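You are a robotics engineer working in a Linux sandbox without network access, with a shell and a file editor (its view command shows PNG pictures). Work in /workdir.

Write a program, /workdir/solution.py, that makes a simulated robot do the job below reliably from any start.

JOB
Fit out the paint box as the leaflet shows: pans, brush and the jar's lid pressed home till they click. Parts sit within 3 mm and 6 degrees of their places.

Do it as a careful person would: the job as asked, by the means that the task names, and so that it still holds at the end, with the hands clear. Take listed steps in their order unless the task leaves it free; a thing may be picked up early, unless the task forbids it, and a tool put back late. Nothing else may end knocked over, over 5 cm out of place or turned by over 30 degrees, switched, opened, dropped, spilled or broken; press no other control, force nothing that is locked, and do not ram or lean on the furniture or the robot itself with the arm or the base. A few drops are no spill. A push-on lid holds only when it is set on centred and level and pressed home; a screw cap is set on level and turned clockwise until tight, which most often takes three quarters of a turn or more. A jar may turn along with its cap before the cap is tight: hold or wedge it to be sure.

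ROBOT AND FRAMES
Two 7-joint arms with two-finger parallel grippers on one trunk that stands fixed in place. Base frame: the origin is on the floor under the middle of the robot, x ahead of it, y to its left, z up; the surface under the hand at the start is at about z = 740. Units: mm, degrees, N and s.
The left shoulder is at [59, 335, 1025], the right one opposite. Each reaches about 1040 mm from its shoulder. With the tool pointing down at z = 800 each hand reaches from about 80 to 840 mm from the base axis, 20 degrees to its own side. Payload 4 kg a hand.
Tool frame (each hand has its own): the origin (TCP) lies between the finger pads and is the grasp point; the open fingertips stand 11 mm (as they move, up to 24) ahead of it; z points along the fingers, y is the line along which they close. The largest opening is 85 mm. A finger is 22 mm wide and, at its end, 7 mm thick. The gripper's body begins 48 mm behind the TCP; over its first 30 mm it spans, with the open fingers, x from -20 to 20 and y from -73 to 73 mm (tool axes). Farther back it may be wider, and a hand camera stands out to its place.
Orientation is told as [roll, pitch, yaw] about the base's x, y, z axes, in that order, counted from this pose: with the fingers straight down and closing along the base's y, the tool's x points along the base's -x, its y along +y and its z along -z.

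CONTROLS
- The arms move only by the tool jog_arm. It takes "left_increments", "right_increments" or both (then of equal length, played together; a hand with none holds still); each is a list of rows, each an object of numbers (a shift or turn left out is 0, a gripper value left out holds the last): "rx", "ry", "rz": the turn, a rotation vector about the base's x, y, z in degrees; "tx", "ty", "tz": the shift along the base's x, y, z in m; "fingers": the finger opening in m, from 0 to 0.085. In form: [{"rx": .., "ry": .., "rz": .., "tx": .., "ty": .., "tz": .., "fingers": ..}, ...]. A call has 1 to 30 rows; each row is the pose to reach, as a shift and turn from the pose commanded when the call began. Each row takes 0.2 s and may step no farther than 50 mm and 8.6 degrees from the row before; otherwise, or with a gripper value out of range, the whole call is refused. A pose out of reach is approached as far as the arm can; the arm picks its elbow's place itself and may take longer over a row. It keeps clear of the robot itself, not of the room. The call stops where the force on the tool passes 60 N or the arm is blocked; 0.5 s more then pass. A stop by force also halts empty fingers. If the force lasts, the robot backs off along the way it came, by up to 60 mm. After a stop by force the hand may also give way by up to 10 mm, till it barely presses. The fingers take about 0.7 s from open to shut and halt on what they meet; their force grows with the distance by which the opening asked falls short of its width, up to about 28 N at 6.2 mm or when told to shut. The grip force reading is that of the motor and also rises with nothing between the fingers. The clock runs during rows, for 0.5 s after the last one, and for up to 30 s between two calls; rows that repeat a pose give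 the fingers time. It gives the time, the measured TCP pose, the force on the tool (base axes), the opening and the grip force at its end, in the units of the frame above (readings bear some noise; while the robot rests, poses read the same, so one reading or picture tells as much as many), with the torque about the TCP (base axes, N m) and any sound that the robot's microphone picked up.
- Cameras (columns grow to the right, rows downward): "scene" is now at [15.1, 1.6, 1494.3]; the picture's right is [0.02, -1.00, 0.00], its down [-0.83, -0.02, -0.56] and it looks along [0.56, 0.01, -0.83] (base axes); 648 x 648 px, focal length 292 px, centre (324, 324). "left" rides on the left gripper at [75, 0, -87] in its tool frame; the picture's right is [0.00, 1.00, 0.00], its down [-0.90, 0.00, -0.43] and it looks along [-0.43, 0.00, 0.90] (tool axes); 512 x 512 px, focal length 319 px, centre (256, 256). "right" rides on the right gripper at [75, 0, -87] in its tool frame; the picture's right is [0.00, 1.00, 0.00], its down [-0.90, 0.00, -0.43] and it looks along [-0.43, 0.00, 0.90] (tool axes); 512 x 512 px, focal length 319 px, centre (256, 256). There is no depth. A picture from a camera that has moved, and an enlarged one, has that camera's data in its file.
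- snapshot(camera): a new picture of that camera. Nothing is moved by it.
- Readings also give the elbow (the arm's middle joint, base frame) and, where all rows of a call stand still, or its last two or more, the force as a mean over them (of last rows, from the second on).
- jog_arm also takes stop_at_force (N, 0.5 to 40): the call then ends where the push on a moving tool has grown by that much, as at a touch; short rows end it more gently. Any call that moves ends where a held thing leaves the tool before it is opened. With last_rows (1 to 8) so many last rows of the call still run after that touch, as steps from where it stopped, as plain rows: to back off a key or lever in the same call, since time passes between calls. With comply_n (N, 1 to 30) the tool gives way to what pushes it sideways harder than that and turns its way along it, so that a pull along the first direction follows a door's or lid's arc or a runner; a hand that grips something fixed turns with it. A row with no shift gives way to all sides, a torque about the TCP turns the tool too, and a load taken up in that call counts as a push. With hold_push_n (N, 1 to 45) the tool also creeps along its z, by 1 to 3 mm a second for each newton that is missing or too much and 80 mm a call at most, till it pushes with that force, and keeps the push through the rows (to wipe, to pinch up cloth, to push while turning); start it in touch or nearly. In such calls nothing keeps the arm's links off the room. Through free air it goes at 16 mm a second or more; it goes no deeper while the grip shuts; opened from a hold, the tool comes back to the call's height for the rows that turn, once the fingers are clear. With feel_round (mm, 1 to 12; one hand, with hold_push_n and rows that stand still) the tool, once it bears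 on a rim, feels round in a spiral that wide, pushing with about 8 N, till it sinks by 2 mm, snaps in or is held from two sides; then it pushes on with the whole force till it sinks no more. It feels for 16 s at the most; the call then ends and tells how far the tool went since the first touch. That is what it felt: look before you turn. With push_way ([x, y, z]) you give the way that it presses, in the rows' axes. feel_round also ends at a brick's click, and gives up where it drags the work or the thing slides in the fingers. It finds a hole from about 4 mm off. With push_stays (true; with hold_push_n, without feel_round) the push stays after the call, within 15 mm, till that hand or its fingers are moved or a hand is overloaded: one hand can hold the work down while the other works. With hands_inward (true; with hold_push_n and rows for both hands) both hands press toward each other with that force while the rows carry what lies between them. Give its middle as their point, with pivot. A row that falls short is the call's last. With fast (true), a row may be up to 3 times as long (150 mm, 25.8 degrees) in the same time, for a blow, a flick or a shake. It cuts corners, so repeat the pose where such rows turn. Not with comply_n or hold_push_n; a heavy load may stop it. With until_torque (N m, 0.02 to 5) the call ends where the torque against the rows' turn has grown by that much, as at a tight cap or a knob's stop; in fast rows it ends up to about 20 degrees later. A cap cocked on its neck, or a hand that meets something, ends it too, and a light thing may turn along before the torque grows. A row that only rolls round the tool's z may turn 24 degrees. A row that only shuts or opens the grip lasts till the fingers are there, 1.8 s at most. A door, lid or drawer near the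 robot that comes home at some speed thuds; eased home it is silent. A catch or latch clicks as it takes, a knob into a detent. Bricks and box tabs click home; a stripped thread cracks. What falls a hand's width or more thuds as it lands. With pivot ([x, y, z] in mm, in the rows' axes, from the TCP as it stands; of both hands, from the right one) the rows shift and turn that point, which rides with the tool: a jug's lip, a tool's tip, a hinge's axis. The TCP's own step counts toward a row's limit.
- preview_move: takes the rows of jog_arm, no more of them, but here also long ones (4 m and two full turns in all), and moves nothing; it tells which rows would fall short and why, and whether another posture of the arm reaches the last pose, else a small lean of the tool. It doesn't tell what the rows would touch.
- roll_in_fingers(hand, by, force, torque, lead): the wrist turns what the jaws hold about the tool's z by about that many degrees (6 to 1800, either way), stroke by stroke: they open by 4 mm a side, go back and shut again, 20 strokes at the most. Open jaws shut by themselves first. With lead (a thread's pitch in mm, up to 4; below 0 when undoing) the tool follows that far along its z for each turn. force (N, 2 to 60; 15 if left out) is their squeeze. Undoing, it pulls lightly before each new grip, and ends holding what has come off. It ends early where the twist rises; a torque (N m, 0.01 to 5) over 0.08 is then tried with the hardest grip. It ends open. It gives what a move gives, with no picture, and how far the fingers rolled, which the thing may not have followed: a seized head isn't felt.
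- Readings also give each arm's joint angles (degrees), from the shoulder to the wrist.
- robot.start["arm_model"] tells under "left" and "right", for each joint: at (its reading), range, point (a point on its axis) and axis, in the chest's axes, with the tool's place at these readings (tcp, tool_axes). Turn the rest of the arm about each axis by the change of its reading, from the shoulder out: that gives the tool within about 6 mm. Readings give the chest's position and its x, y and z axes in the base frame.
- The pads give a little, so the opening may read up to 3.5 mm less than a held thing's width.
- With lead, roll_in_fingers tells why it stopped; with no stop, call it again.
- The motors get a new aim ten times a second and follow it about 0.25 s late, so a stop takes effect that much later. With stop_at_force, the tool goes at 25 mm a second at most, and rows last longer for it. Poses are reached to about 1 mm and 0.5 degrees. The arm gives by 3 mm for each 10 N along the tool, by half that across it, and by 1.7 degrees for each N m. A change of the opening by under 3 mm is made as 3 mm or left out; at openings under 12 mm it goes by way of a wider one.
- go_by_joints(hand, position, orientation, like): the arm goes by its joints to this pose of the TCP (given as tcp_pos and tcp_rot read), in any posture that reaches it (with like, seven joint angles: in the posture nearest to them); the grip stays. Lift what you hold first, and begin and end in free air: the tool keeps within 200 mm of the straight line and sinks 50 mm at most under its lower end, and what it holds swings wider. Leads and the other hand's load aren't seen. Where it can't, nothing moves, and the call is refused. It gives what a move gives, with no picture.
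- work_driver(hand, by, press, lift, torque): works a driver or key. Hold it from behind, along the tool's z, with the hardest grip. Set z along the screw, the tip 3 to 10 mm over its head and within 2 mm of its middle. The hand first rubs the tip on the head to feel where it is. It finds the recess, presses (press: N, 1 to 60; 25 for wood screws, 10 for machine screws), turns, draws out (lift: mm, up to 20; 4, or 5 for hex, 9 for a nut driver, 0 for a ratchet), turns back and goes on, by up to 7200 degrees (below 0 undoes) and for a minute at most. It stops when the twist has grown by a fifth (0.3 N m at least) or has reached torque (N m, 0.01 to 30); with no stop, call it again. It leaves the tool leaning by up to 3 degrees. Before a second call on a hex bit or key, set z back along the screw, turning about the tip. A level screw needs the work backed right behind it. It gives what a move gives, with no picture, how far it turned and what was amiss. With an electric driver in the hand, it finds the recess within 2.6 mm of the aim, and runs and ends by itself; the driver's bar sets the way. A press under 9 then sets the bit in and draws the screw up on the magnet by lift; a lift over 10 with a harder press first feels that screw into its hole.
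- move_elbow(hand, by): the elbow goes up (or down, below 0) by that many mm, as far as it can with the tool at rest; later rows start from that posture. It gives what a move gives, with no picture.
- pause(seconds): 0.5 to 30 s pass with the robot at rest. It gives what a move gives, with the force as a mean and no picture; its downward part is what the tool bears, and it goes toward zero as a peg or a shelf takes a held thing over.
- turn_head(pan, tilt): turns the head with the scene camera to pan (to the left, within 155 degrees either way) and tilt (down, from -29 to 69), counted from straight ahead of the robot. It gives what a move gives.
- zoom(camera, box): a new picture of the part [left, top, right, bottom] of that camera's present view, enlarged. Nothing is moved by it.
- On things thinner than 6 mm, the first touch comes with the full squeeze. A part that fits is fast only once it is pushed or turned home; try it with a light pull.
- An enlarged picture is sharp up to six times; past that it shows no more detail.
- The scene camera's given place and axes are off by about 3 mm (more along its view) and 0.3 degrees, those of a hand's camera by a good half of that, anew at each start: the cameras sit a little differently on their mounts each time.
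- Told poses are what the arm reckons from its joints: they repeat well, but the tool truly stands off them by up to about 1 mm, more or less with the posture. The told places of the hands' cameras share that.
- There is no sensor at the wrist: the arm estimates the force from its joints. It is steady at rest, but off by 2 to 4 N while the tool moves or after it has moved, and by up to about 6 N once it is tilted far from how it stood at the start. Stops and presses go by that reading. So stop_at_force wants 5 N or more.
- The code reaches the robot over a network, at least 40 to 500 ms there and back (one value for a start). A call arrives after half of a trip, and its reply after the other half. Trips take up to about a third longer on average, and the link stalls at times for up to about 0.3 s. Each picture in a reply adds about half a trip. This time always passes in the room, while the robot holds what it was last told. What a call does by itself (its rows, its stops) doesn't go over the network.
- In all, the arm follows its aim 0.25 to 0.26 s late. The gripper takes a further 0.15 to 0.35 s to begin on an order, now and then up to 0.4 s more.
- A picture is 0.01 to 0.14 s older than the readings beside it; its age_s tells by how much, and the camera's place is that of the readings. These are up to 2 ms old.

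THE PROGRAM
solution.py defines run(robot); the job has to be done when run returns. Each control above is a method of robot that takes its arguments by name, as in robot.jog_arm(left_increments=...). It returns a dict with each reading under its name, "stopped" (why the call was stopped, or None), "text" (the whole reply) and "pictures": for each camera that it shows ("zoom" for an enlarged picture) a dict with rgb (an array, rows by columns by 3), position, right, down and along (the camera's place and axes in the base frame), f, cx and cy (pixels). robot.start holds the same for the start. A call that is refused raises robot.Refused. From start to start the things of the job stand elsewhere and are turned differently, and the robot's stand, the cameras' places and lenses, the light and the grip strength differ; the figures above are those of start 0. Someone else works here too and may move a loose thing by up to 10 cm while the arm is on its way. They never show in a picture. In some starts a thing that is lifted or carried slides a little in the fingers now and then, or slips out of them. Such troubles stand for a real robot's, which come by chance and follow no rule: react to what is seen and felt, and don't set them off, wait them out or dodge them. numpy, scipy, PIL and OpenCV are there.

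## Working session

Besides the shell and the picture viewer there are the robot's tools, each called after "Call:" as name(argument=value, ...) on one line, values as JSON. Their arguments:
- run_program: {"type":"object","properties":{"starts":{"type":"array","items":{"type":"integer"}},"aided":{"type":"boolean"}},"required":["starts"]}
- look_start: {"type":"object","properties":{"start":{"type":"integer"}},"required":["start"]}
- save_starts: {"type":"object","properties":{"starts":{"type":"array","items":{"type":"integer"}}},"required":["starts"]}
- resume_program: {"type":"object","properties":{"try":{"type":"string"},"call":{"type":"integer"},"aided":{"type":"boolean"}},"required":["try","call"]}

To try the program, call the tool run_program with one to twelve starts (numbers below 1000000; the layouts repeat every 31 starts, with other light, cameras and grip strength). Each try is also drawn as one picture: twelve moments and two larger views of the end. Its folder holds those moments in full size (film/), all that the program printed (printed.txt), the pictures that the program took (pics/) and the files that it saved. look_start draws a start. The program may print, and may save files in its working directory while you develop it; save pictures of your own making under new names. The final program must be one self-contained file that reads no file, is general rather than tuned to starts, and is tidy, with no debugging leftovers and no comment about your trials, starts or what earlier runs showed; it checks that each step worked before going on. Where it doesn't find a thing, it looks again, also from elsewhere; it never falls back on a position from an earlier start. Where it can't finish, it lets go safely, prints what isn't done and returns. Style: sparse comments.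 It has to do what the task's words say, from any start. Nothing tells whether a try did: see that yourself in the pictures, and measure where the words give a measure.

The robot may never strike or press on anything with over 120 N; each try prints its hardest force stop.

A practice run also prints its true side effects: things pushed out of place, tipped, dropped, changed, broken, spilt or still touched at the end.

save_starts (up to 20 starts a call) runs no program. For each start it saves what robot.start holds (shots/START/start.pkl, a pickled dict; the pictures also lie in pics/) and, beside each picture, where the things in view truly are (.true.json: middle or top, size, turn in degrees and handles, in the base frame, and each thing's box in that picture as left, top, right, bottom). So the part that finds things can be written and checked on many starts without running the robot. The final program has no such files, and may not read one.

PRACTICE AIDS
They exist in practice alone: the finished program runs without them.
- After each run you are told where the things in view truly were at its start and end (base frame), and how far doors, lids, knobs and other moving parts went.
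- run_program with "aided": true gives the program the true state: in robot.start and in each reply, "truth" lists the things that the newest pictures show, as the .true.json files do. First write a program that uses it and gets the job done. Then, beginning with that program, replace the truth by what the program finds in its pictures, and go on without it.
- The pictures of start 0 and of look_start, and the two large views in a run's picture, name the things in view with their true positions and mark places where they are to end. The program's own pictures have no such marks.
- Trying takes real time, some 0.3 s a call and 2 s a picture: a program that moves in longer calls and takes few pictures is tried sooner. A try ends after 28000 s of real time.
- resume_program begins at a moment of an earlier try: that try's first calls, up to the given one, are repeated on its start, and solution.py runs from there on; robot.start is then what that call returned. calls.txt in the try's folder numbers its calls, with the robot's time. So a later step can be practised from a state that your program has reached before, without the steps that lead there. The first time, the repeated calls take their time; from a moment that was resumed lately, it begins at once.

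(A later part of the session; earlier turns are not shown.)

```bash
cd /workdir; cat build.py; cat src/a_geom.py src/b_*.py
```

```text
import glob,sys
s=''.join(open(f).read() for f in sorted(glob.glob('/workdir/src/[a-z]_*.py')))
for f in sys.argv[1:]: s+=open(f).read()
compile(s,'solution.py','exec');open('/workdir/solution.py','w').write(s);print(len(s.splitlines()),'lines')
"""Fits out the paint box as its leaflet shows. Lengths are in mm, angles in degrees."""
import itertools
import math
from contextlib import suppress
from dataclasses import dataclass, replace
from functools import cache, cached_property

import cv2
import numpy as np
from scipy import ndimage
from scipy.optimize import least_squares
from scipy.spatial.transform import Rotation


# ---------------------------------------------------------------- geometry

def shift(x=0.0, y=0.0, z=0.0):
    pose = np.eye(4)
    pose[:3, 3] = x, y, z
    return pose


def twist(v):
    """The pose for a shift v[:3] and a rotation vector v[3:]."""
    pose = shift(*v[:3])
    pose[:3, :3] = Rotation.from_rotvec(v[3:], degrees=True).as_matrix()
    return pose


def untwist(pose):
    return np.r_[pose[:3, 3], Rotation.from_matrix(pose[:3, :3]).as_rotvec(degrees=True)]


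def turn(x=0.0, y=0.0, z=0.0):
    return twist([0, 0, 0, x, y, z])


def apply(pose, points):
    return np.asarray(points, float) @ pose[:3, :3].T + pose[:3, 3]


def yaw_of(pose):
    return math.degrees(math.atan2(pose[1, 0] - pose[0, 1], pose[0, 0] + pose[1, 1]))


def tilt_of(pose):
    return math.degrees(math.acos(min(1.0, pose[2, 2])))


def level(pose):
    return shift(*pose[:3, 3]) @ turn(z=yaw_of(pose))


def wrap(angle, period=360):
    return (angle + period / 2) % period - period / 2


def apart(a, b):
    return norm(a[:2, 3] - b[:2, 3])


inv, norm = np.linalg.inv, np.linalg.norm


@dataclass
class Solid:
    """A cuboid that spans low to high in the frame of pose."""
    pose: np.ndarray
    low: tuple
    high: tuple

    def moved(self, pose):
        return Solid(pose @ self.pose, self.low, self.high)

    @cached_property
    def bounds(self):
        corners = apply(self.pose, list(itertools.product(*zip(self.low, self.high))))
        return corners.min(0), corners.max(0)

    def skin(self, gap):
        axes = [np.linspace(a, b, math.ceil((b - a) / gap) + 1) for a, b in zip(self.low, self.high)]
        points = np.stack(np.meshgrid(*axes), -1).reshape(-1, 3)
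        return apply(self.pose, points[((points == self.low) | (points == self.high)).any(1)])

    def distance(self, points):
        local = apply(inv(self.pose), points)
        out = np.maximum(self.low - local, local - self.high)
        return norm(out.clip(0), axis=-1) + out.max(-1).clip(None, 0)

    def hides(self, points, eye, margin):
        back = inv(self.pose)
        local = apply(back, points)
        way = apply(back, eye) - local + 1e-9
        a, b = (np.subtract(self.low, margin) - local) / way, (np.add(self.high, margin) - local) / way
        return np.minimum(a, b).max(1).clip(0) < np.maximum(a, b).min(1).clip(None, 1)


def cuboid(xs, ys, zs):
    low, high = zip(sorted(xs), sorted(ys), sorted(zs))
    return Solid(np.eye(4), low, high)


def clearance(points, solids, enough=20.0):
    low, high, least = points.min(0) - enough, points.max(0) + enough, enough
    for solid in solids:
        if (solid.bounds[0] < high).all() and (solid.bounds[1] > low).all():
            least = min(least, solid.distance(points).min())
    return least


# ---------------------------------------------------------------- pictures and edge fitting

class Trouble(Exception):
    """A step didn't work."""


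class NotSeen(Trouble):
    """A thing doesn't show in a picture."""


class Lost(Trouble):
    """A part doesn't show from anywhere."""


class View:
    def __init__(self, picture, mount=np.eye(4), white=1.0):
        self.rgb = (picture["rgb"] / white).astype(np.float32)
        self.told = shift(*picture["position"])
        axes = np.column_stack([picture[k] for k in ("right", "down", "along")])
        self.told[:3, :3] = Rotation.from_matrix(axes).as_matrix()
        self.pose = self.told @ mount
        self.eye = self.pose[:3, 3]
        self.f, self.centre = picture["f"], np.array([picture["cx"], picture["cy"]]) - 0.5

    def project(self, points):
        local = apply(inv(self.pose), points)
        return local[..., :2] / local[..., 2:].clip(1) * self.f + self.centre

    def inside(self, pixels, margin=2):
        return ((pixels > margin) & (pixels < len(self.rgb) - 1 - margin)).all(-1)

    def sample(self, pixels):
        x, y = np.float32(pixels[..., 0]), np.float32(pixels[..., 1])
        return cv2.remap(self.rgb, x, y, cv2.INTER_LINEAR, borderMode=cv2.BORDER_REPLICATE)


GREY, BLUE, PAINT = (1 / 3, 1 / 3, 1 / 3), (0, 0, 1), (0, 0, 0)
UP = (0, 0, 1)
ANY = (0, 0, 0)


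def edge(a, b, faces=UP, inner=ANY, tint=GREY, gap=1.5):
    """Samples of a straight edge, as rows of point, direction, faces, inner and tint.

    The edge shows where the direction `faces` points to the camera. Its signal is tint . rgb,
    which is higher on the side of `inner`, or changes either way if that is ANY.
    """
    a, b = np.array(a, float), np.array(b, float)
    count = max(2, int(norm(b - a) / gap))
    return np.array([[a + (b - a) * t, (b - a) / norm(b - a), faces, inner, tint]
                     for t in (np.arange(count) + 0.5) / count])


def ring(radius, z, y=0.0, faces=None, sign=0, tint=GREY, count=60):
    rows = []
    for a in np.arange(count) * 2 * math.pi / count:
        out = np.array([math.cos(a), math.sin(a), 0])
        rows.append([radius * out + (0, y, z), np.cross(UP, out), UP if faces is None else faces * out,
                     -sign * out, tint])
    return np.array(rows)


def outline(hx, hy, z, faces=None, sign=0, tint=GREY, corner=3.0, gap=1.5):
    """The four sides of a rectangle; faces is 1 or -1 for sides that show from without or within."""
    rows = []
    for out, far, half in (((1, 0, 0), hx, hy), ((-1, 0, 0), hx, hy), ((0, 1, 0), hy, hx), ((0, -1, 0), hy, hx)):
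        out = np.array(out, float)
        middle, along = far * out + (0, 0, z), np.cross(UP, out) * (half - corner)
        rows.append(edge(middle - along, middle + along, UP if faces is None else faces * out, -sign * out, tint, gap))
    return np.concatenate(rows)


def rounded(hx, hy, z, radius):
    """Points round the corners of a level rectangle."""
    angles = np.radians(np.arange(7.5, 360, 15))
    out = np.column_stack([np.cos(angles), np.sin(angles), 0 * angles])
    return np.sign(out) * (hx - radius, hy - radius, 0) + radius * out + (0, 0, z)


def silhouette(view, pose, body):
    """The edges that bound a convex body, given by its points, in a picture."""
    hull = body[cv2.convexHull(np.float32(view.project(apply(pose, body))), returnPoints=False).ravel()]
    return np.concatenate([edge(a, b, apply(inv(pose), view.eye)) for a, b in zip(hull, np.roll(hull, 1, 0))
                           if norm(b - a) > 5])


def carried(edges, pose):
    edges = edges.copy()
    edges[:, :4] = edges[:, :4] @ pose[:3, :3].T
    edges[:, 0] += pose[:3, 3]
    return edges


class EdgeScan:
    """The picture's gradients across those edges of a model that show at a pose."""

    def __init__(self, view, edges, pose, solids, blockers, span):
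        eye = apply(inv(pose), view.eye)
        edges = edges[((eye - edges[:, 0]) * edges[:, 2]).sum(1) > 0]
        edges = edges[view.inside(view.project(apply(pose, edges[:, 0])), 4)]
        for solid in solids:
            edges = edges[~solid.hides(edges[:, 0], eye, -0.3)]
        for solid in blockers:
            edges = edges[~solid.hides(apply(pose, edges[:, 0]), view.eye, 1.5)]
        if len(edges) < 20:
            raise NotSeen("too few edges show")
        self.points, along, _, inner, tint = edges.transpose(1, 0, 2)
        self.pixels = view.project(apply(pose, self.points))

        def motion(step):
            return view.project(apply(pose, self.points + step)) - self.pixels

        tangent = motion(0.1 * along)
        tangent /= norm(tangent, axis=1, keepdims=True)
        self.normal = tangent[:, ::-1] * (1, -1)
        self.jacobian = np.column_stack([(motion(apply(twist(0.01 * e), self.points) - self.points) * self.normal).sum(1)
                                         for e in np.eye(6)]) * 100
        self.scale = view.f / np.median(norm(self.points - eye, axis=1))
        self.offsets = np.arange(-(reach := math.ceil(span * self.scale) + 4), reach + 0.1, 0.5)
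        line = self.pixels[:, None] + self.normal[:, None] * self.offsets[:, None]
        rgb = sum(view.sample(line + k * tangent[:, None]) for k in (-1.5, 0, 1.5)) / 3
        slope = 2 * ndimage.gaussian_filter1d((rgb * tint[:, None]).sum(2), 2, order=1, mode="nearest")
        slope /= ndimage.uniform_filter1d(rgb.mean(2), 17) + 15
        sign = np.sign((motion(0.1 * inner) * self.normal).sum(1))[:, None] * inner.any(1)[:, None]
        self.slope = np.where(sign == 0, abs(slope), (sign * slope).clip(0))

    def search(self, steps):
        """The twist among steps that lays most of the model on edges, and its score."""
        some = np.linspace(0, len(self.slope) - 1, min(160, len(self.slope))).astype(int)
        strength = self.slope[some] / (self.slope[some] + 0.03)
        strength = ndimage.maximum_filter1d(strength, 1 + 2 * round(0.8 * self.scale))
        scores = np.zeros(len(steps))
        for row, jacobian in zip(strength, self.jacobian[some]):
            scores += row.take((steps @ (2 * jacobian) + (0.5 - 2 * self.offsets[0])).astype(int), mode="clip")
        return steps[scores.argmax()], scores.max() / len(some)

    def nearest(self, width):
        """Each sample's offset to the likeliest edge within about width pixels, and its weight."""
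        left, mid, right = self.slope[:, :-2], self.slope[:, 1:-1], self.slope[:, 2:]
        likely = (mid > left) * (mid >= right) * mid / (mid + 0.1) * np.exp(-0.5 * (self.offsets[1:-1] / width) ** 2)
        rows, best = np.arange(len(mid)), likely.argmax(1)
        a, b, c = left[rows, best], mid[rows, best], right[rows, best]
        offset = self.offsets[best + 1] + (0.25 * (a - c) / (a - 2 * b + c - 1e-9)).clip(-0.5, 0.5)
        return offset, (likely.max(1) > 1e-3) * b ** 2 / (b ** 2 + 0.015 ** 2)


def grid(*reaches):
    """Twists on a grid, from (reach, step) for each of the six freedoms or 0 for a fixed one."""
    axes = [np.arange(-r[0], r[0] + 1e-6, r[1]) if r else [0.0] for r in reaches]
    return np.stack(np.meshgrid(*axes), -1).reshape(-1, 6)


def refine(view, edges, pose, sigma, solids=(), blockers=(), prior=None, spans=(1.5, 1.0, 0.6, 0.4, 0.3)):
    """Fits a model's edges to a picture; gives the pose and the share of them that were found."""
    prior = pose if prior is None else prior
    stiffness = np.diag(1 / np.square(sigma))
    for span in spans:
        scan = EdgeScan(view, edges, pose, solids, blockers, 2 * span)
        width = max(span * scan.scale, 1.2)
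        offset, weight = scan.nearest(width)
        away, step = untwist(inv(prior) @ pose), np.zeros(6)
        for soft in np.geomspace(2 * width, max(0.7, 0.4 * width), 6):
            w = weight / (1 + ((offset - scan.jacobian @ step) / soft) ** 2) ** 2 * min(1, 60 / len(weight))
            a = scan.jacobian.T * w
            step = np.linalg.solve(a @ scan.jacobian + stiffness, a @ offset - stiffness @ away)
        pose = pose @ twist(step)
    miss = (offset - scan.jacobian @ step) / max(0.9, 0.22 * scan.scale)
    return pose, np.mean((weight > 0.3) / (1 + miss ** 4))
```

```bash
cd /workdir; cat src/c_*.py src/d_*.py
```

```text
# ---------------------------------------------------------------- the things of the job

# The box's frame: origin under its middle, x towards the row of cells, y to the first cell.
BOARD_Z, TABLE_Z = 746.0, 740.0
FLOOR = 4.0
CELLS = [(42.1, (3.5 - i) * 32.8) for i in range(8)]
JAR_POCKET, DISH_POCKET = (-25.5, -94.3), (-15.5, 61.6)
CLIPS = [(-56.0, 6.0), (-56.0, 70.0)]


def box_model():
    edges, solids = [], [cuboid((-72, 72), (-138, 138), (0, FLOOR))]

    def wall(xs, ys, top, sides, bright=1):
        solid = cuboid(xs, ys, (0, top))
        solids.append(solid)
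        low, high = np.array(solid.low), np.array(solid.high)
        across = int(np.argmin((high - low)[:2]))
        inset = 2 * np.eye(3)[1 - across]
        for side in sides:
            a, b = low + inset, high - inset
            a[across] = b[across] = (high if side > 0 else low)[across]
            out = side * np.eye(3)[across]
            edges.append(edge((*a[:2], top), (*b[:2], top), UP if bright > 0 else -out, -bright * out, gap=4))
            edges.append(edge((*a[:2], 5), (*b[:2], 5), out, out, gap=4))

    for x, y in CELLS:
        wall((x - 26.9, x - 22.94), (y - 14.5, y + 14.5), 10, (-1, 1))
        wall((x + 22.94, x + 26.9), (y - 14.5, y + 14.5), 10, (-1,))
    for i in range(9):
        y = (i - 4) * 32.8
        wall((19.2, 65), (y - 1.93, y + 1.93), 10, (1,) if i == 0 else (-1,) if i == 8 else (-1, 1))
    for (x, y), hx, hy, top in ((JAR_POCKET, 21.35, 21.35, 14.3), (DISH_POCKET, 24.5, 60.3, 10.1)):
        for s in (-1, 1):
            wall((x - hx, x + hx), (y + s * hy, y + s * (hy + 2.9)), top, (-1, 1))
            for t in (-1, 1):
                wall((x + t * hx, x + t * (hx + 2.9)), (y + s * 12, y + s * (hy + 2.9)), top, (-1, 1))
    wall((-72, -68.8), (-135, 135), 8.2, (1,), -1)
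    for s in (-1, 1):
        wall((-68, 14), (s * 134.9, s * 138), 8.2, (-s,), -1)
    solids += [cuboid((x - 6, x + 6), (y - 3, y + 3), (0, 14)) for x, y in CLIPS]
    return np.concatenate(edges), solids


BOX_EDGES, BOX_SOLIDS = box_model()
BOARD = cuboid((-180, 140), (-380, 380), (-6, 0))
BOX_LEDGE = cuboid((-76, 76), (-142, 142), (0, 4.3))
CORNER_STOPS = [cuboid((56 * s, 83 * s), (122 * t, 149 * t), (0, 6)) for s in (-1, 1) for t in (-1, 1)]
BRUSH_RESTS = [cuboid((-116, -96), (y - 5, y + 5), (0, 13)) for y in (-228, -292)]

# The leaflet's frame: origin amid the row of pans in its view from above, on the leaning sheet.
SWATCH_PITCH, SWATCH_HEIGHT = 14.6, 55.5
LEAFLET = Solid(turn(y=28.8), (-3, -78, -65), (40, 348, 243))
SHEET = apply(LEAFLET.pose, [(0, -75, -62), (0, 345, -62), (0, 345, 240), (0, -75, 240)])
LEAFLET_EDGES = np.concatenate([edge(a, b, (-1, 0, 1), SHEET.mean(0) - (a + b) / 2, BLUE, 10)
                                for a, b in zip(SHEET, np.roll(SHEET, 1, 0))])


@dataclass(eq=False)
class Kind:
    """A sort of part. Its origin is on top of the gripped body; in the box the fingers close along its x."""
    edges: np.ndarray
    solids: list
    patch: tuple  # half sizes of the face that it is spotted by, and the gap to the background
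    search: np.ndarray  # twists tried on a rough pose
    sigma: tuple  # how far a fit may stray from it
    height: float  # of the origin over the foot
    symmetry: float  # the least turn that leaves it alike
    widths: tuple  # along x and, if it can be held so, along y
    dip: float  # how far under the origin the fingertips go
    sink: float  # from first meeting its place to home
    clicks: bool
    core: tuple = ()  # solids that hide its own edges
    skews: tuple = (0,)  # how far out of square the pads may meet its sides, to gain reach
    quarters: int = 0  # turns about its x that bring a tipped part upright
    body: np.ndarray = None  # points on a tipped part


def brush_edges():
    rows = [edge((-1.2, 80, 0), (1.2, 80, 0), UP, (0, -1, 0), PAINT, 0.3)]
    profile = [(79, 1.7), (60, 2.75), (50, 3.1), (40, 3.3), (20, 3.4), (-38, 3.4)]
    for s in (-1, 1):
        rows += [edge((s * r0, y0, 0), (s * r1, y1, 0), UP, (-s, 0, 0), PAINT, 3)
                 for (y0, r0), (y1, r1) in zip(profile, profile[1:])]
        rows.append(edge((s * 3.2, -42, 0), (s * 3.1, -60, 0), UP, (-s, 0, 0), BLUE, 3))
    rows.append(edge((-1.5, -40, 3.2), (1.5, -40, 3.2), UP, (0, 1, 0), PAINT, 0.35))
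    rows.append(edge((-1.5, -61.7, 2.9), (1.5, -61.7, 2.9), UP, (0, 1, 0), BLUE, 0.35))
    return np.concatenate(rows)


PAN = Kind(
    edges=np.concatenate([outline(21.2, 12.72, 0, 1, 1, PAINT), outline(20.95, 12.47, -0.97, -1, 1, PAINT),
                          outline(22.5, 13.97, -0.05, -1, 1, BLUE, gap=2), outline(22.4, 13.9, 0, 1, 1, gap=2),
                          outline(21.3, 12.73, -14, 1, gap=3)]),
    solids=[cuboid((-22.5, 22.5), (-14, 14), (-14, 0))], patch=(19, 10.5, 4),
    search=grid((6, 1), (6, 1), (6, 6), 0, 0, (12, 3)), sigma=(9, 9, 6, 10, 10, 12),
    height=14, symmetry=180, widths=(45, 28), dip=7, sink=6, clicks=True)
BRUSH = Kind(
    edges=brush_edges(), solids=[cuboid((-3.5, 3.5), (-80, 80), (-3.5, 3.5))], patch=(2.5, 55, 3),
    search=grid((4, 0.7), (10, 1), (6, 3), 0, 0, (4, 0.5)), sigma=(5, 8, 4, 1, 0.01, 5),
    height=3.5, symmetry=360, widths=(7,), dip=3.5, sink=6, clicks=True)
DISH = Kind(
    edges=np.concatenate([outline(23.95, 60, 0, -1, 1, BLUE, gap=3), outline(23.65, 59.7, 0, 1, 1, gap=3),
                          outline(23.65, 59.65, -16, 1, gap=4), *(ring(17.43, 0, y, count=36) for y in (-38, 0, 38))]),
    solids=[cuboid((-24, 24), (-60, 60), (-16, 0))], patch=(21, 56, 6),
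    search=grid((7.5, 1.25), (7.5, 1.25), (6, 3), 0, 0, (4, 1)), sigma=(6, 6, 6, 5, 5, 5),
    height=16, symmetry=180, widths=(48,), dip=7.5, sink=6, clicks=False, skews=(0, 4, -4, 7, -7))
JAR = Kind(
    edges=np.concatenate([ring(11.96, 10.07, sign=-1), ring(14.1, 10.07, count=30), outline(21, 21, 0, -1, gap=2),
                          outline(20.4, 20.4, 0.27, 1, 1, gap=2), outline(20.6, 20.6, -28, 1, corner=5, gap=3)]),
    solids=[cuboid((-21, 21), (-21, 21), (-28, 0)), cuboid((-11, 11), (-11, 11), (0, 10))], patch=(17, 17, 20),
    search=grid((12, 1.2), (12, 1.2), (6, 3), 0, 0, (9, 3)), sigma=(6, 6, 6, 4, 4, 8),
    height=28, symmetry=90, widths=(42,), dip=13, sink=10, clicks=False,
    core=(cuboid((-19, 19), (-19, 19), (-27, -1)), cuboid((-10, 10), (-10, 10), (-1, 9))))
LID = Kind(
    edges=np.concatenate([ring(18, -0.3, faces=-1, sign=1, tint=BLUE, count=80),
                          ring(18.05, 0.1, faces=1, sign=1, count=80), ring(17.95, -12.8, faces=1)]),
    solids=[cuboid((-x, x), (-y, y), (-12.8, 0)) for x, y in ((17.5, 9), (14, 14), (9, 17.5))], patch=(12, 12, 8),
    search=grid((7, 1), (7, 1), (6, 3), 0, 0, 0), sigma=(6, 6, 6, 10, 10, 0.01),
    height=12.8, symmetry=15, widths=(36,), dip=9, sink=7.5, clicks=True)
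PAN_PAINT = ~PAN.edges[:, 4].any(1)
BRUSH_HUE, JAR_HUE = 358, 203


def tipped_pan(quarters, half_width, height):
    body = np.concatenate([rounded(22.5, 14.05, 7, 1.7), rounded(21.66, 13.1, -5.9, 1.7), rounded(21, 12.45, -6.85, 1.1)])
    return replace(PAN, edges=outline(22, half_width - 0.5, 0), patch=(19, half_width - 2, 12), height=height,
                   solids=[cuboid((-22.5, 22.5), (-half_width, half_width), (-height, 0))],
                   symmetry=360 // quarters, widths=(45, 2 * half_width), dip=min(height / 2, 12),
                   quarters=quarters, body=apply(shift(z=-height / 2) @ turn(x=-90 * quarters), body))


PAN_ON_SIDE, PAN_UPSIDE_DOWN = tipped_pan(1, 7, 28), tipped_pan(2, 14, 14)  # on its side, the paint faces +y
PAN_LIES = PAN, PAN_ON_SIDE, PAN_UPSIDE_DOWN


@cache
def tinted(kind, hue):
    """A kind's edges, with those marked PAINT responding to a hue."""
    edges = kind.edges.copy()
    if hue is not None:
        colour = cv2.cvtColor(np.float32([[[hue, 1, 1]]]), cv2.COLOR_HSV2RGB)[0, 0]
        edges[~edges[:, 4].any(1), 4] = (colour - colour.mean()) / norm(colour - colour.mean())
    return edges


@dataclass(eq=False)
class Part:
    name: str
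    kind: Kind
    home: np.ndarray  # in the box's frame
    hue: float = None
    pose: np.ndarray = None
    astray: bool = False  # it fell or got lost, and may have tipped over
    pressed: bool = False  # with the fingertips, since it was last held
    clicked: bool = False
    seated: bool = False

    @property
    def tipped(self):
        return self.kind.quarters > 0

    @property
    def white(self):
        return self.hue is None or self.tipped

    @property
    def edges(self):
        return tinted(self.kind, self.hue)

    def solids(self, pose=None):
        pose = self.pose if pose is None else pose
        return [] if pose is None else [solid.moved(pose) for solid in self.kind.solids]


def parts_in_order(hues):
    pans = [Part(f"pan {i + 1}", PAN, shift(*cell, FLOOR + PAN.height), hue)
            for i, (cell, hue) in enumerate(zip(CELLS, hues))]
    return pans + [Part("brush", BRUSH, shift(*np.mean(CLIPS, axis=0), 11.7), BRUSH_HUE),
                   Part("mixing dish", DISH, shift(*DISH_POCKET, FLOOR + DISH.height)),
                   Part("jar", JAR, shift(*JAR_POCKET, FLOOR + JAR.height), JAR_HUE),
                   Part("lid", LID, shift(*JAR_POCKET, 47.3))]


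# ---------------------------------------------------------------- finding things

class Plan:
    """A picture laid flat on the level plane through a point; what blockers hide is blank."""

    def __init__(self, view, middle, reach, blockers=(), step=2.0):
        self.step = step
        span = np.arange(-reach, reach, step)
        self.points = np.stack(np.meshgrid(span, span, [0.0], indexing="ij"), -1)[:, :, 0] + middle
        pixels = view.project(self.points)
        self.shown = view.inside(pixels)
        for solid in blockers:
            self.shown[self.shown] = ~solid.hides(self.points[self.shown], view.eye, 1)
        if not self.shown.any():
            raise NotSeen("the place is out of view")
        self.rgb = view.sample(pixels)
        self.hue, self.saturation, _ = cv2.split(cv2.cvtColor(self.rgb, cv2.COLOR_RGB2HSV))

    def likeness(self, hue):
        if hue is None:
            light = np.log(self.rgb[..., 2] + 10)
            return np.where(self.shown, light, np.median(light[self.shown]))
        return self.shown * self.saturation * np.exp(-0.5 * (wrap(self.hue - hue) / 9) ** 2)

    def match(self, signal, groups, yaws, count=3):
        """The poses, best first, at which the first group of rectangles outshines each other group."""
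        size = len(signal)

        def mean(image, x, y, hx, hy):
            blurred = cv2.blur(image, (2 * int(hy / self.step) + 1, 2 * int(hx / self.step) + 1))
            return np.roll(blurred, (-round(x / self.step), -round(y / self.step)), (0, 1))

        scores = []
        for yaw in yaws:
            m = cv2.getRotationMatrix2D((size / 2, size / 2), -float(yaw), 1)
            turned = cv2.warpAffine(np.float32(signal), m, (size, size), borderMode=cv2.BORDER_REPLICATE)
            means = [sum(mean(turned, *rectangle) for rectangle in group) / len(group) for group in groups]
            scores.append(cv2.warpAffine(means[0] - np.max(means[1:], axis=0), m, (size, size),
                                         flags=cv2.WARP_INVERSE_MAP | cv2.INTER_LINEAR))
        return self.peaks(scores, yaws, count)

    def peaks(self, scores, yaws, count):
        best = np.max(scores, axis=0) * self.shown
        peaks = np.argwhere((best == ndimage.maximum_filter(best, round(40 / self.step))) & (best > 0.08))
        peaks = sorted(map(tuple, peaks), key=lambda p: -best[p])[:count]
        return [(shift(*self.points[p]) @ turn(z=yaws[np.argmax([s[p] for s in scores])]), best[p]) for p in peaks]

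    def patches(self, hue, hx, hy, gap):
        sides = [[side] for s in (-1, 1) for side in ((s * (hx + gap + 3), 0, 3, hy), (0, s * (hy + gap + 3), hx, 3))]
        yaws = np.linspace(0, 180, round(max(hx, hy) ** 0.5 * 6), endpoint=False) if hx != hy else [0, 45]
        return self.match(self.likeness(hue), [[(0, 0, hx, hy)]] + sides, yaws)

    def outlines(self, edges, yaws):
        """The poses at which level edges run best along the picture's, however faint those are."""
        dx, dy = np.gradient(ndimage.gaussian_filter(np.log(self.rgb.mean(2) + 10), 0.6))
        # Squared, a direction and its opposite are the same number.
        runs = -(dx + 1j * dy) ** 2 / (dx ** 2 + dy ** 2 + 0.01 ** 2) * self.shown
        scores = []
        for yaw in yaws:
            points, along = carried(edges, turn(z=yaw))[:, :2, :2].transpose(1, 0, 2)
            cells = np.round(points / self.step).astype(int)
            scores.append(sum((np.roll(runs, -cell, (0, 1)) * complex(a, -b) ** 2).real
                              for cell, (a, b) in zip(cells, along)) / len(edges))
        return self.peaks(scores, yaws, 2)


def fit_box(view, guess, blockers, reach, sigma=(5, 5, 5, 1, 1, 1), contents=()):
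    edges = np.concatenate([BOX_EDGES] + [carried(part.edges[PAN_PAINT][::2], part.home)
                                          for part in contents if part.kind is PAN])
    solids = BOX_SOLIDS + [solid for part in contents for solid in part.solids(shift(z=-1) @ part.home)]
    steps = grid((reach, 1), (reach, 1), (min(reach // 3, 4) * 1.5, 1.5), 0, 0, (min(reach // 3, 3), 0.5))
    step, _ = EdgeScan(view, edges, guess, solids, blockers, reach + 8).search(steps)
    pose, share = refine(view, edges, guess @ twist(step), sigma, solids, blockers, guess)
    if share < 0.35:
        raise NotSeen("the box doesn't show")
    return pose, share


def find_box(view, middle):
    fits = []
    for guess, _ in Plan(view, (*middle, BOARD_Z + 8), 600, step=4).patches(None, 62, 128, 8):
        for flip in (0, 180):
            with suppress(NotSeen):
                fits.append(fit_box(view, guess @ shift(z=-8) @ turn(z=flip), (), 12))
    if not fits:
        raise NotSeen("the box isn't found")
    return max(fits, key=lambda fit: fit[1])[0]


def white_of(view, box):
    """The colour of the box's bare floor, scaled to a mean of one."""
    pixels = view.project(apply(box, list(itertools.product(range(-55, 10, 8), range(-60, -8, 8), [FLOOR]))))
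    if not view.inside(pixels).any():
        raise NotSeen("the box's floor is out of view")
    colour = np.median(view.sample(pixels[view.inside(pixels)][None])[0], axis=0)
    return colour / colour.mean()


def read_leaflet(view, box):
    """Finds the leaflet by the row of pans in its view from above; gives its pose and their hues."""
    middles = (3.5 - np.arange(8)) * SWATCH_PITCH
    groups = [[(0, y, 7, 4) for y in middles], [(0, y + SWATCH_PITCH / 2, 7, 1) for y in middles],
              [(24, 0, 3, 55)], [(-24, 0, 3, 55)]]
    plan = Plan(view, (*apply(box, (190, 0, 0))[:2], TABLE_Z + SWATCH_HEIGHT), 400, step=1.4)
    for row, _ in plan.match(plan.saturation * plan.shown, groups, yaw_of(box) + np.arange(-12, 13, 2)):
        spots = apply(row, [[(x, y + dy, 0) for x in range(-6, 7, 2) for dy in (-2, 0, 2)] for y in middles])
        colours = np.median(view.sample(view.project(spots)), axis=1)
        hues, saturation, _ = cv2.cvtColor(colours[None], cv2.COLOR_RGB2HSV)[0].T
        if saturation.min() > 0.3 and np.sort(abs(wrap(hues - hues[:, None])))[:, 1].min() > 12:
            scan = EdgeScan(view, LEAFLET_EDGES, row, (), (), 60)
            step, _ = scan.search(grid((12, 2), (12, 2), 0, 0, 0, (9, 0.5)))
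            pose, _ = refine(view, LEAFLET_EDGES, row @ twist(step), (9, 9, 3, 0.2, 1, 3), spans=(6, 3, 2))
            return pose, hues.tolist()
    raise NotSeen("the leaflet can't be read")


def coloured(view, pose, y, z):
    """Whether a picture shows a colour along the x of a pose, at this y and z."""
    colour = np.median(view.sample(view.project(apply(pose, [[(x, y, z) for x in range(-8, 9)]])))[0], axis=0)
    return np.ptp(colour) > 0.3 * colour.max()


def fit_tipped(view, part, pose, blockers, sigma):
    kind, paint = part.kind, np.empty((0, 5, 3))
    if kind is PAN_ON_SIDE:
        pose = pose @ turn(z=180 * (apply(inv(pose), view.eye)[1] < 0))
        if coloured(view, pose, 6, -14):
            paint = carried(tinted(PAN, part.hue)[PAN_PAINT], shift(0, 7, -14) @ turn(x=-90))
        else:
            pose = pose @ turn(z=180)
    edges = paint if len(paint) else silhouette(view, pose, kind.body)
    pose = pose @ twist(EdgeScan(view, edges, pose, (), blockers, 16).search(kind.search)[0])
    pose, _ = refine(view, edges, pose, sigma, (), blockers, spans=(2.5, 1.5, 1))
    edges = np.concatenate([paint, silhouette(view, pose, kind.body)])
    pose, share = refine(view, edges, pose, sigma, (), blockers, spans=(0.4, 0.4, 0.3))
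    body = apply(pose, kind.body)
    if (coloured(view, pose, 0, 0) or not view.inside(view.project(body)).all()
            or not TABLE_Z - 4 < body[:, 2].min() < BOARD_Z + 24 or tilt_of(pose) > 45):
        raise NotSeen("that is no tipped pan")
    return pose, share if len(paint) else share ** 2  # a bare silhouette is easily mistaken


def fit_part(view, part, guess, blockers, sigma):
    """Fits a lying part's pose near a guess; gives it and the share of its edges that were found."""
    kind, edges = part.kind, part.edges
    if part.tipped:
        return fit_tipped(view, part, guess, blockers, sigma)
    pose = guess @ twist(EdgeScan(view, edges, guess, kind.core, blockers, 16).search(kind.search)[0])
    if kind is PAN:
        pose, _ = refine(view, edges[PAN_PAINT], pose, sigma, (), blockers, spans=(4, 2.5, 1.5, 1))
        return refine(view, edges, pose, sigma, (), blockers, guess, spans=(0.8, 0.5, 0.4, 0.3))
    return refine(view, edges, pose, sigma, kind.core, blockers, guess, spans=(2.5, 1.5, 1.0, 0.6, 0.4, 0.3))


def best_fit(view, part, guesses, blockers, sigma):
    best = None, 0.0
    for guess in guesses:
        with suppress(NotSeen):
            best = max(best, fit_part(view, part, guess, blockers, sigma), key=lambda fit: fit[1])
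        if best[1] > 0.85:
            break
    return best


def find_part(view, part, middle, reach, blockers):
    """Where a part lies, taken as level, and a score for that."""
    kind, found, tilt = part.kind, [], 5 if part.hue is None else 1
    plan = Plan(view, (*middle, BOARD_Z + (9 if kind is BRUSH else kind.height - 1)), reach, blockers)
    for spot, score in plan.patches(None if part.white else part.hue, *kind.patch):
        if kind is BRUSH:
            guesses = [spot @ turn(z=a) @ shift(y=-y) for y in (10, 25) for a in (0, 180)]
        else:
            guesses = [spot @ turn(z=a) for a in (range(0, 90, 18) if kind is JAR else [0])]
        pose, share = best_fit(view, part, guesses, blockers, np.minimum(kind.sigma, (20, 20, 1, tilt, tilt, 20)))
        if pose is not None:
            found.append((score * (share ** 2 if part.hue is None else (1 + share) / 2), level(pose)))
    score, pose = max(found, key=lambda item: item[0], default=(0, None))
    if score < 0.17:
        raise NotSeen(f"{part.name} isn't seen")
    return pose, score


def fit_closely(view, part, rough, blockers):
    """A part's pose in all six freedoms, from an enlarged picture."""
    if part.kind is BRUSH:
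        tilts = [flip @ turn(x=pitch) for pitch in (0, 8, -8) for flip in (turn(), shift(y=40) @ turn(z=180))]
    else:
        tilts = [turn()] + [turn(z=a) @ turn(x=13) @ turn(z=-a) for a in range(0, 360, 60)]
    ray = view.eye - rough[:3, 3]
    guesses = [shift(*(rise * ray / ray[2])) @ rough @ tilt for tilt in tilts for rise in (0, 12, 24, 36)]
    return best_fit(view, part, guesses, blockers, part.kind.sigma)


def find_outline(view, part, middle, reach, blockers):
    """Where a part lies on or among things of its own colour."""
    kind, spots = part.kind, []
    top = kind.edges[abs(kind.edges[:, 0, 2]) < 1]
    yaws = [0] if kind is LID else np.arange(0, 180, 4)
    for rise in (2, 10, 18, 34):
        plan = Plan(view, (*middle, BOARD_Z + kind.height + rise), reach, blockers, 1.5)
        spots += plan.outlines(top[::max(1, len(top) // 60)], yaws)
    for spot, score in sorted(spots, key=lambda item: -item[1]):
        if score > 0.5 and (fit := fit_closely(view, part, spot, blockers))[1] > 0.72:
            return fit[0]
    raise NotSeen(f"{part.name} isn't seen")


def fit_held(view, part, hand, load, blockers):
    """A held part's pose in the hand. It can only slide and swivel between the pads."""
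    edges = carried(part.edges, load)
    core = [solid.moved(load) for solid in part.kind.core]
    best, merit = None, 0.45
    for swivel in (0, -12, 12, -24, 24):
        with suppress(NotSeen):
            guess = hand @ shift(z=-15) @ turn(y=swivel) @ shift(z=15)
            scan = EdgeScan(view, edges, guess, core, blockers, 16)
            pose = guess @ twist(scan.search(grid((8, 0.8), (0.8, 0.8), (6, 1), 0, (6, 2), (1, 1)))[0])
            pose, share = refine(view, edges, pose, (5, 0.7, 5, 1, 4, 1), core, blockers, hand)
            share -= abs(untwist(inv(hand) @ pose)[4]) / 120
            if share > merit:
                best, merit = pose, share
        if merit > 0.8:
            break
    if best is None:
        raise NotSeen(f"{part.name} doesn't show in the hand")
    return inv(hand) @ best @ load, merit


def mount_from(sightings):
    """A hand camera's mounting error and the box's pose, from (view, the box as fitted in it)."""
    def misfit(v):
        box = shift(v[6], v[7], BOARD_Z) @ turn(z=v[8])
        errors = [untwist(inv(box) @ view.told @ twist(v[:6]) @ inv(view.pose) @ seen) for view, seen in sightings]
        return np.r_[np.ravel(np.divide(errors, (0.4, 0.4, 0.4, 0.1, 0.1, 0.1))), v[:6] / (1.5, 1.5, 2, 0.2, 0.2, 0.2)]

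    first = sightings[0][1]
    v = least_squares(misfit, np.r_[np.zeros(6), first[:2, 3], yaw_of(first)]).x
    if abs(misfit(v)).max() > 5:
        raise NotSeen("the views of the box disagree")
    return twist(v[:6]), shift(v[6], v[7], BOARD_Z) @ turn(z=v[8])
```

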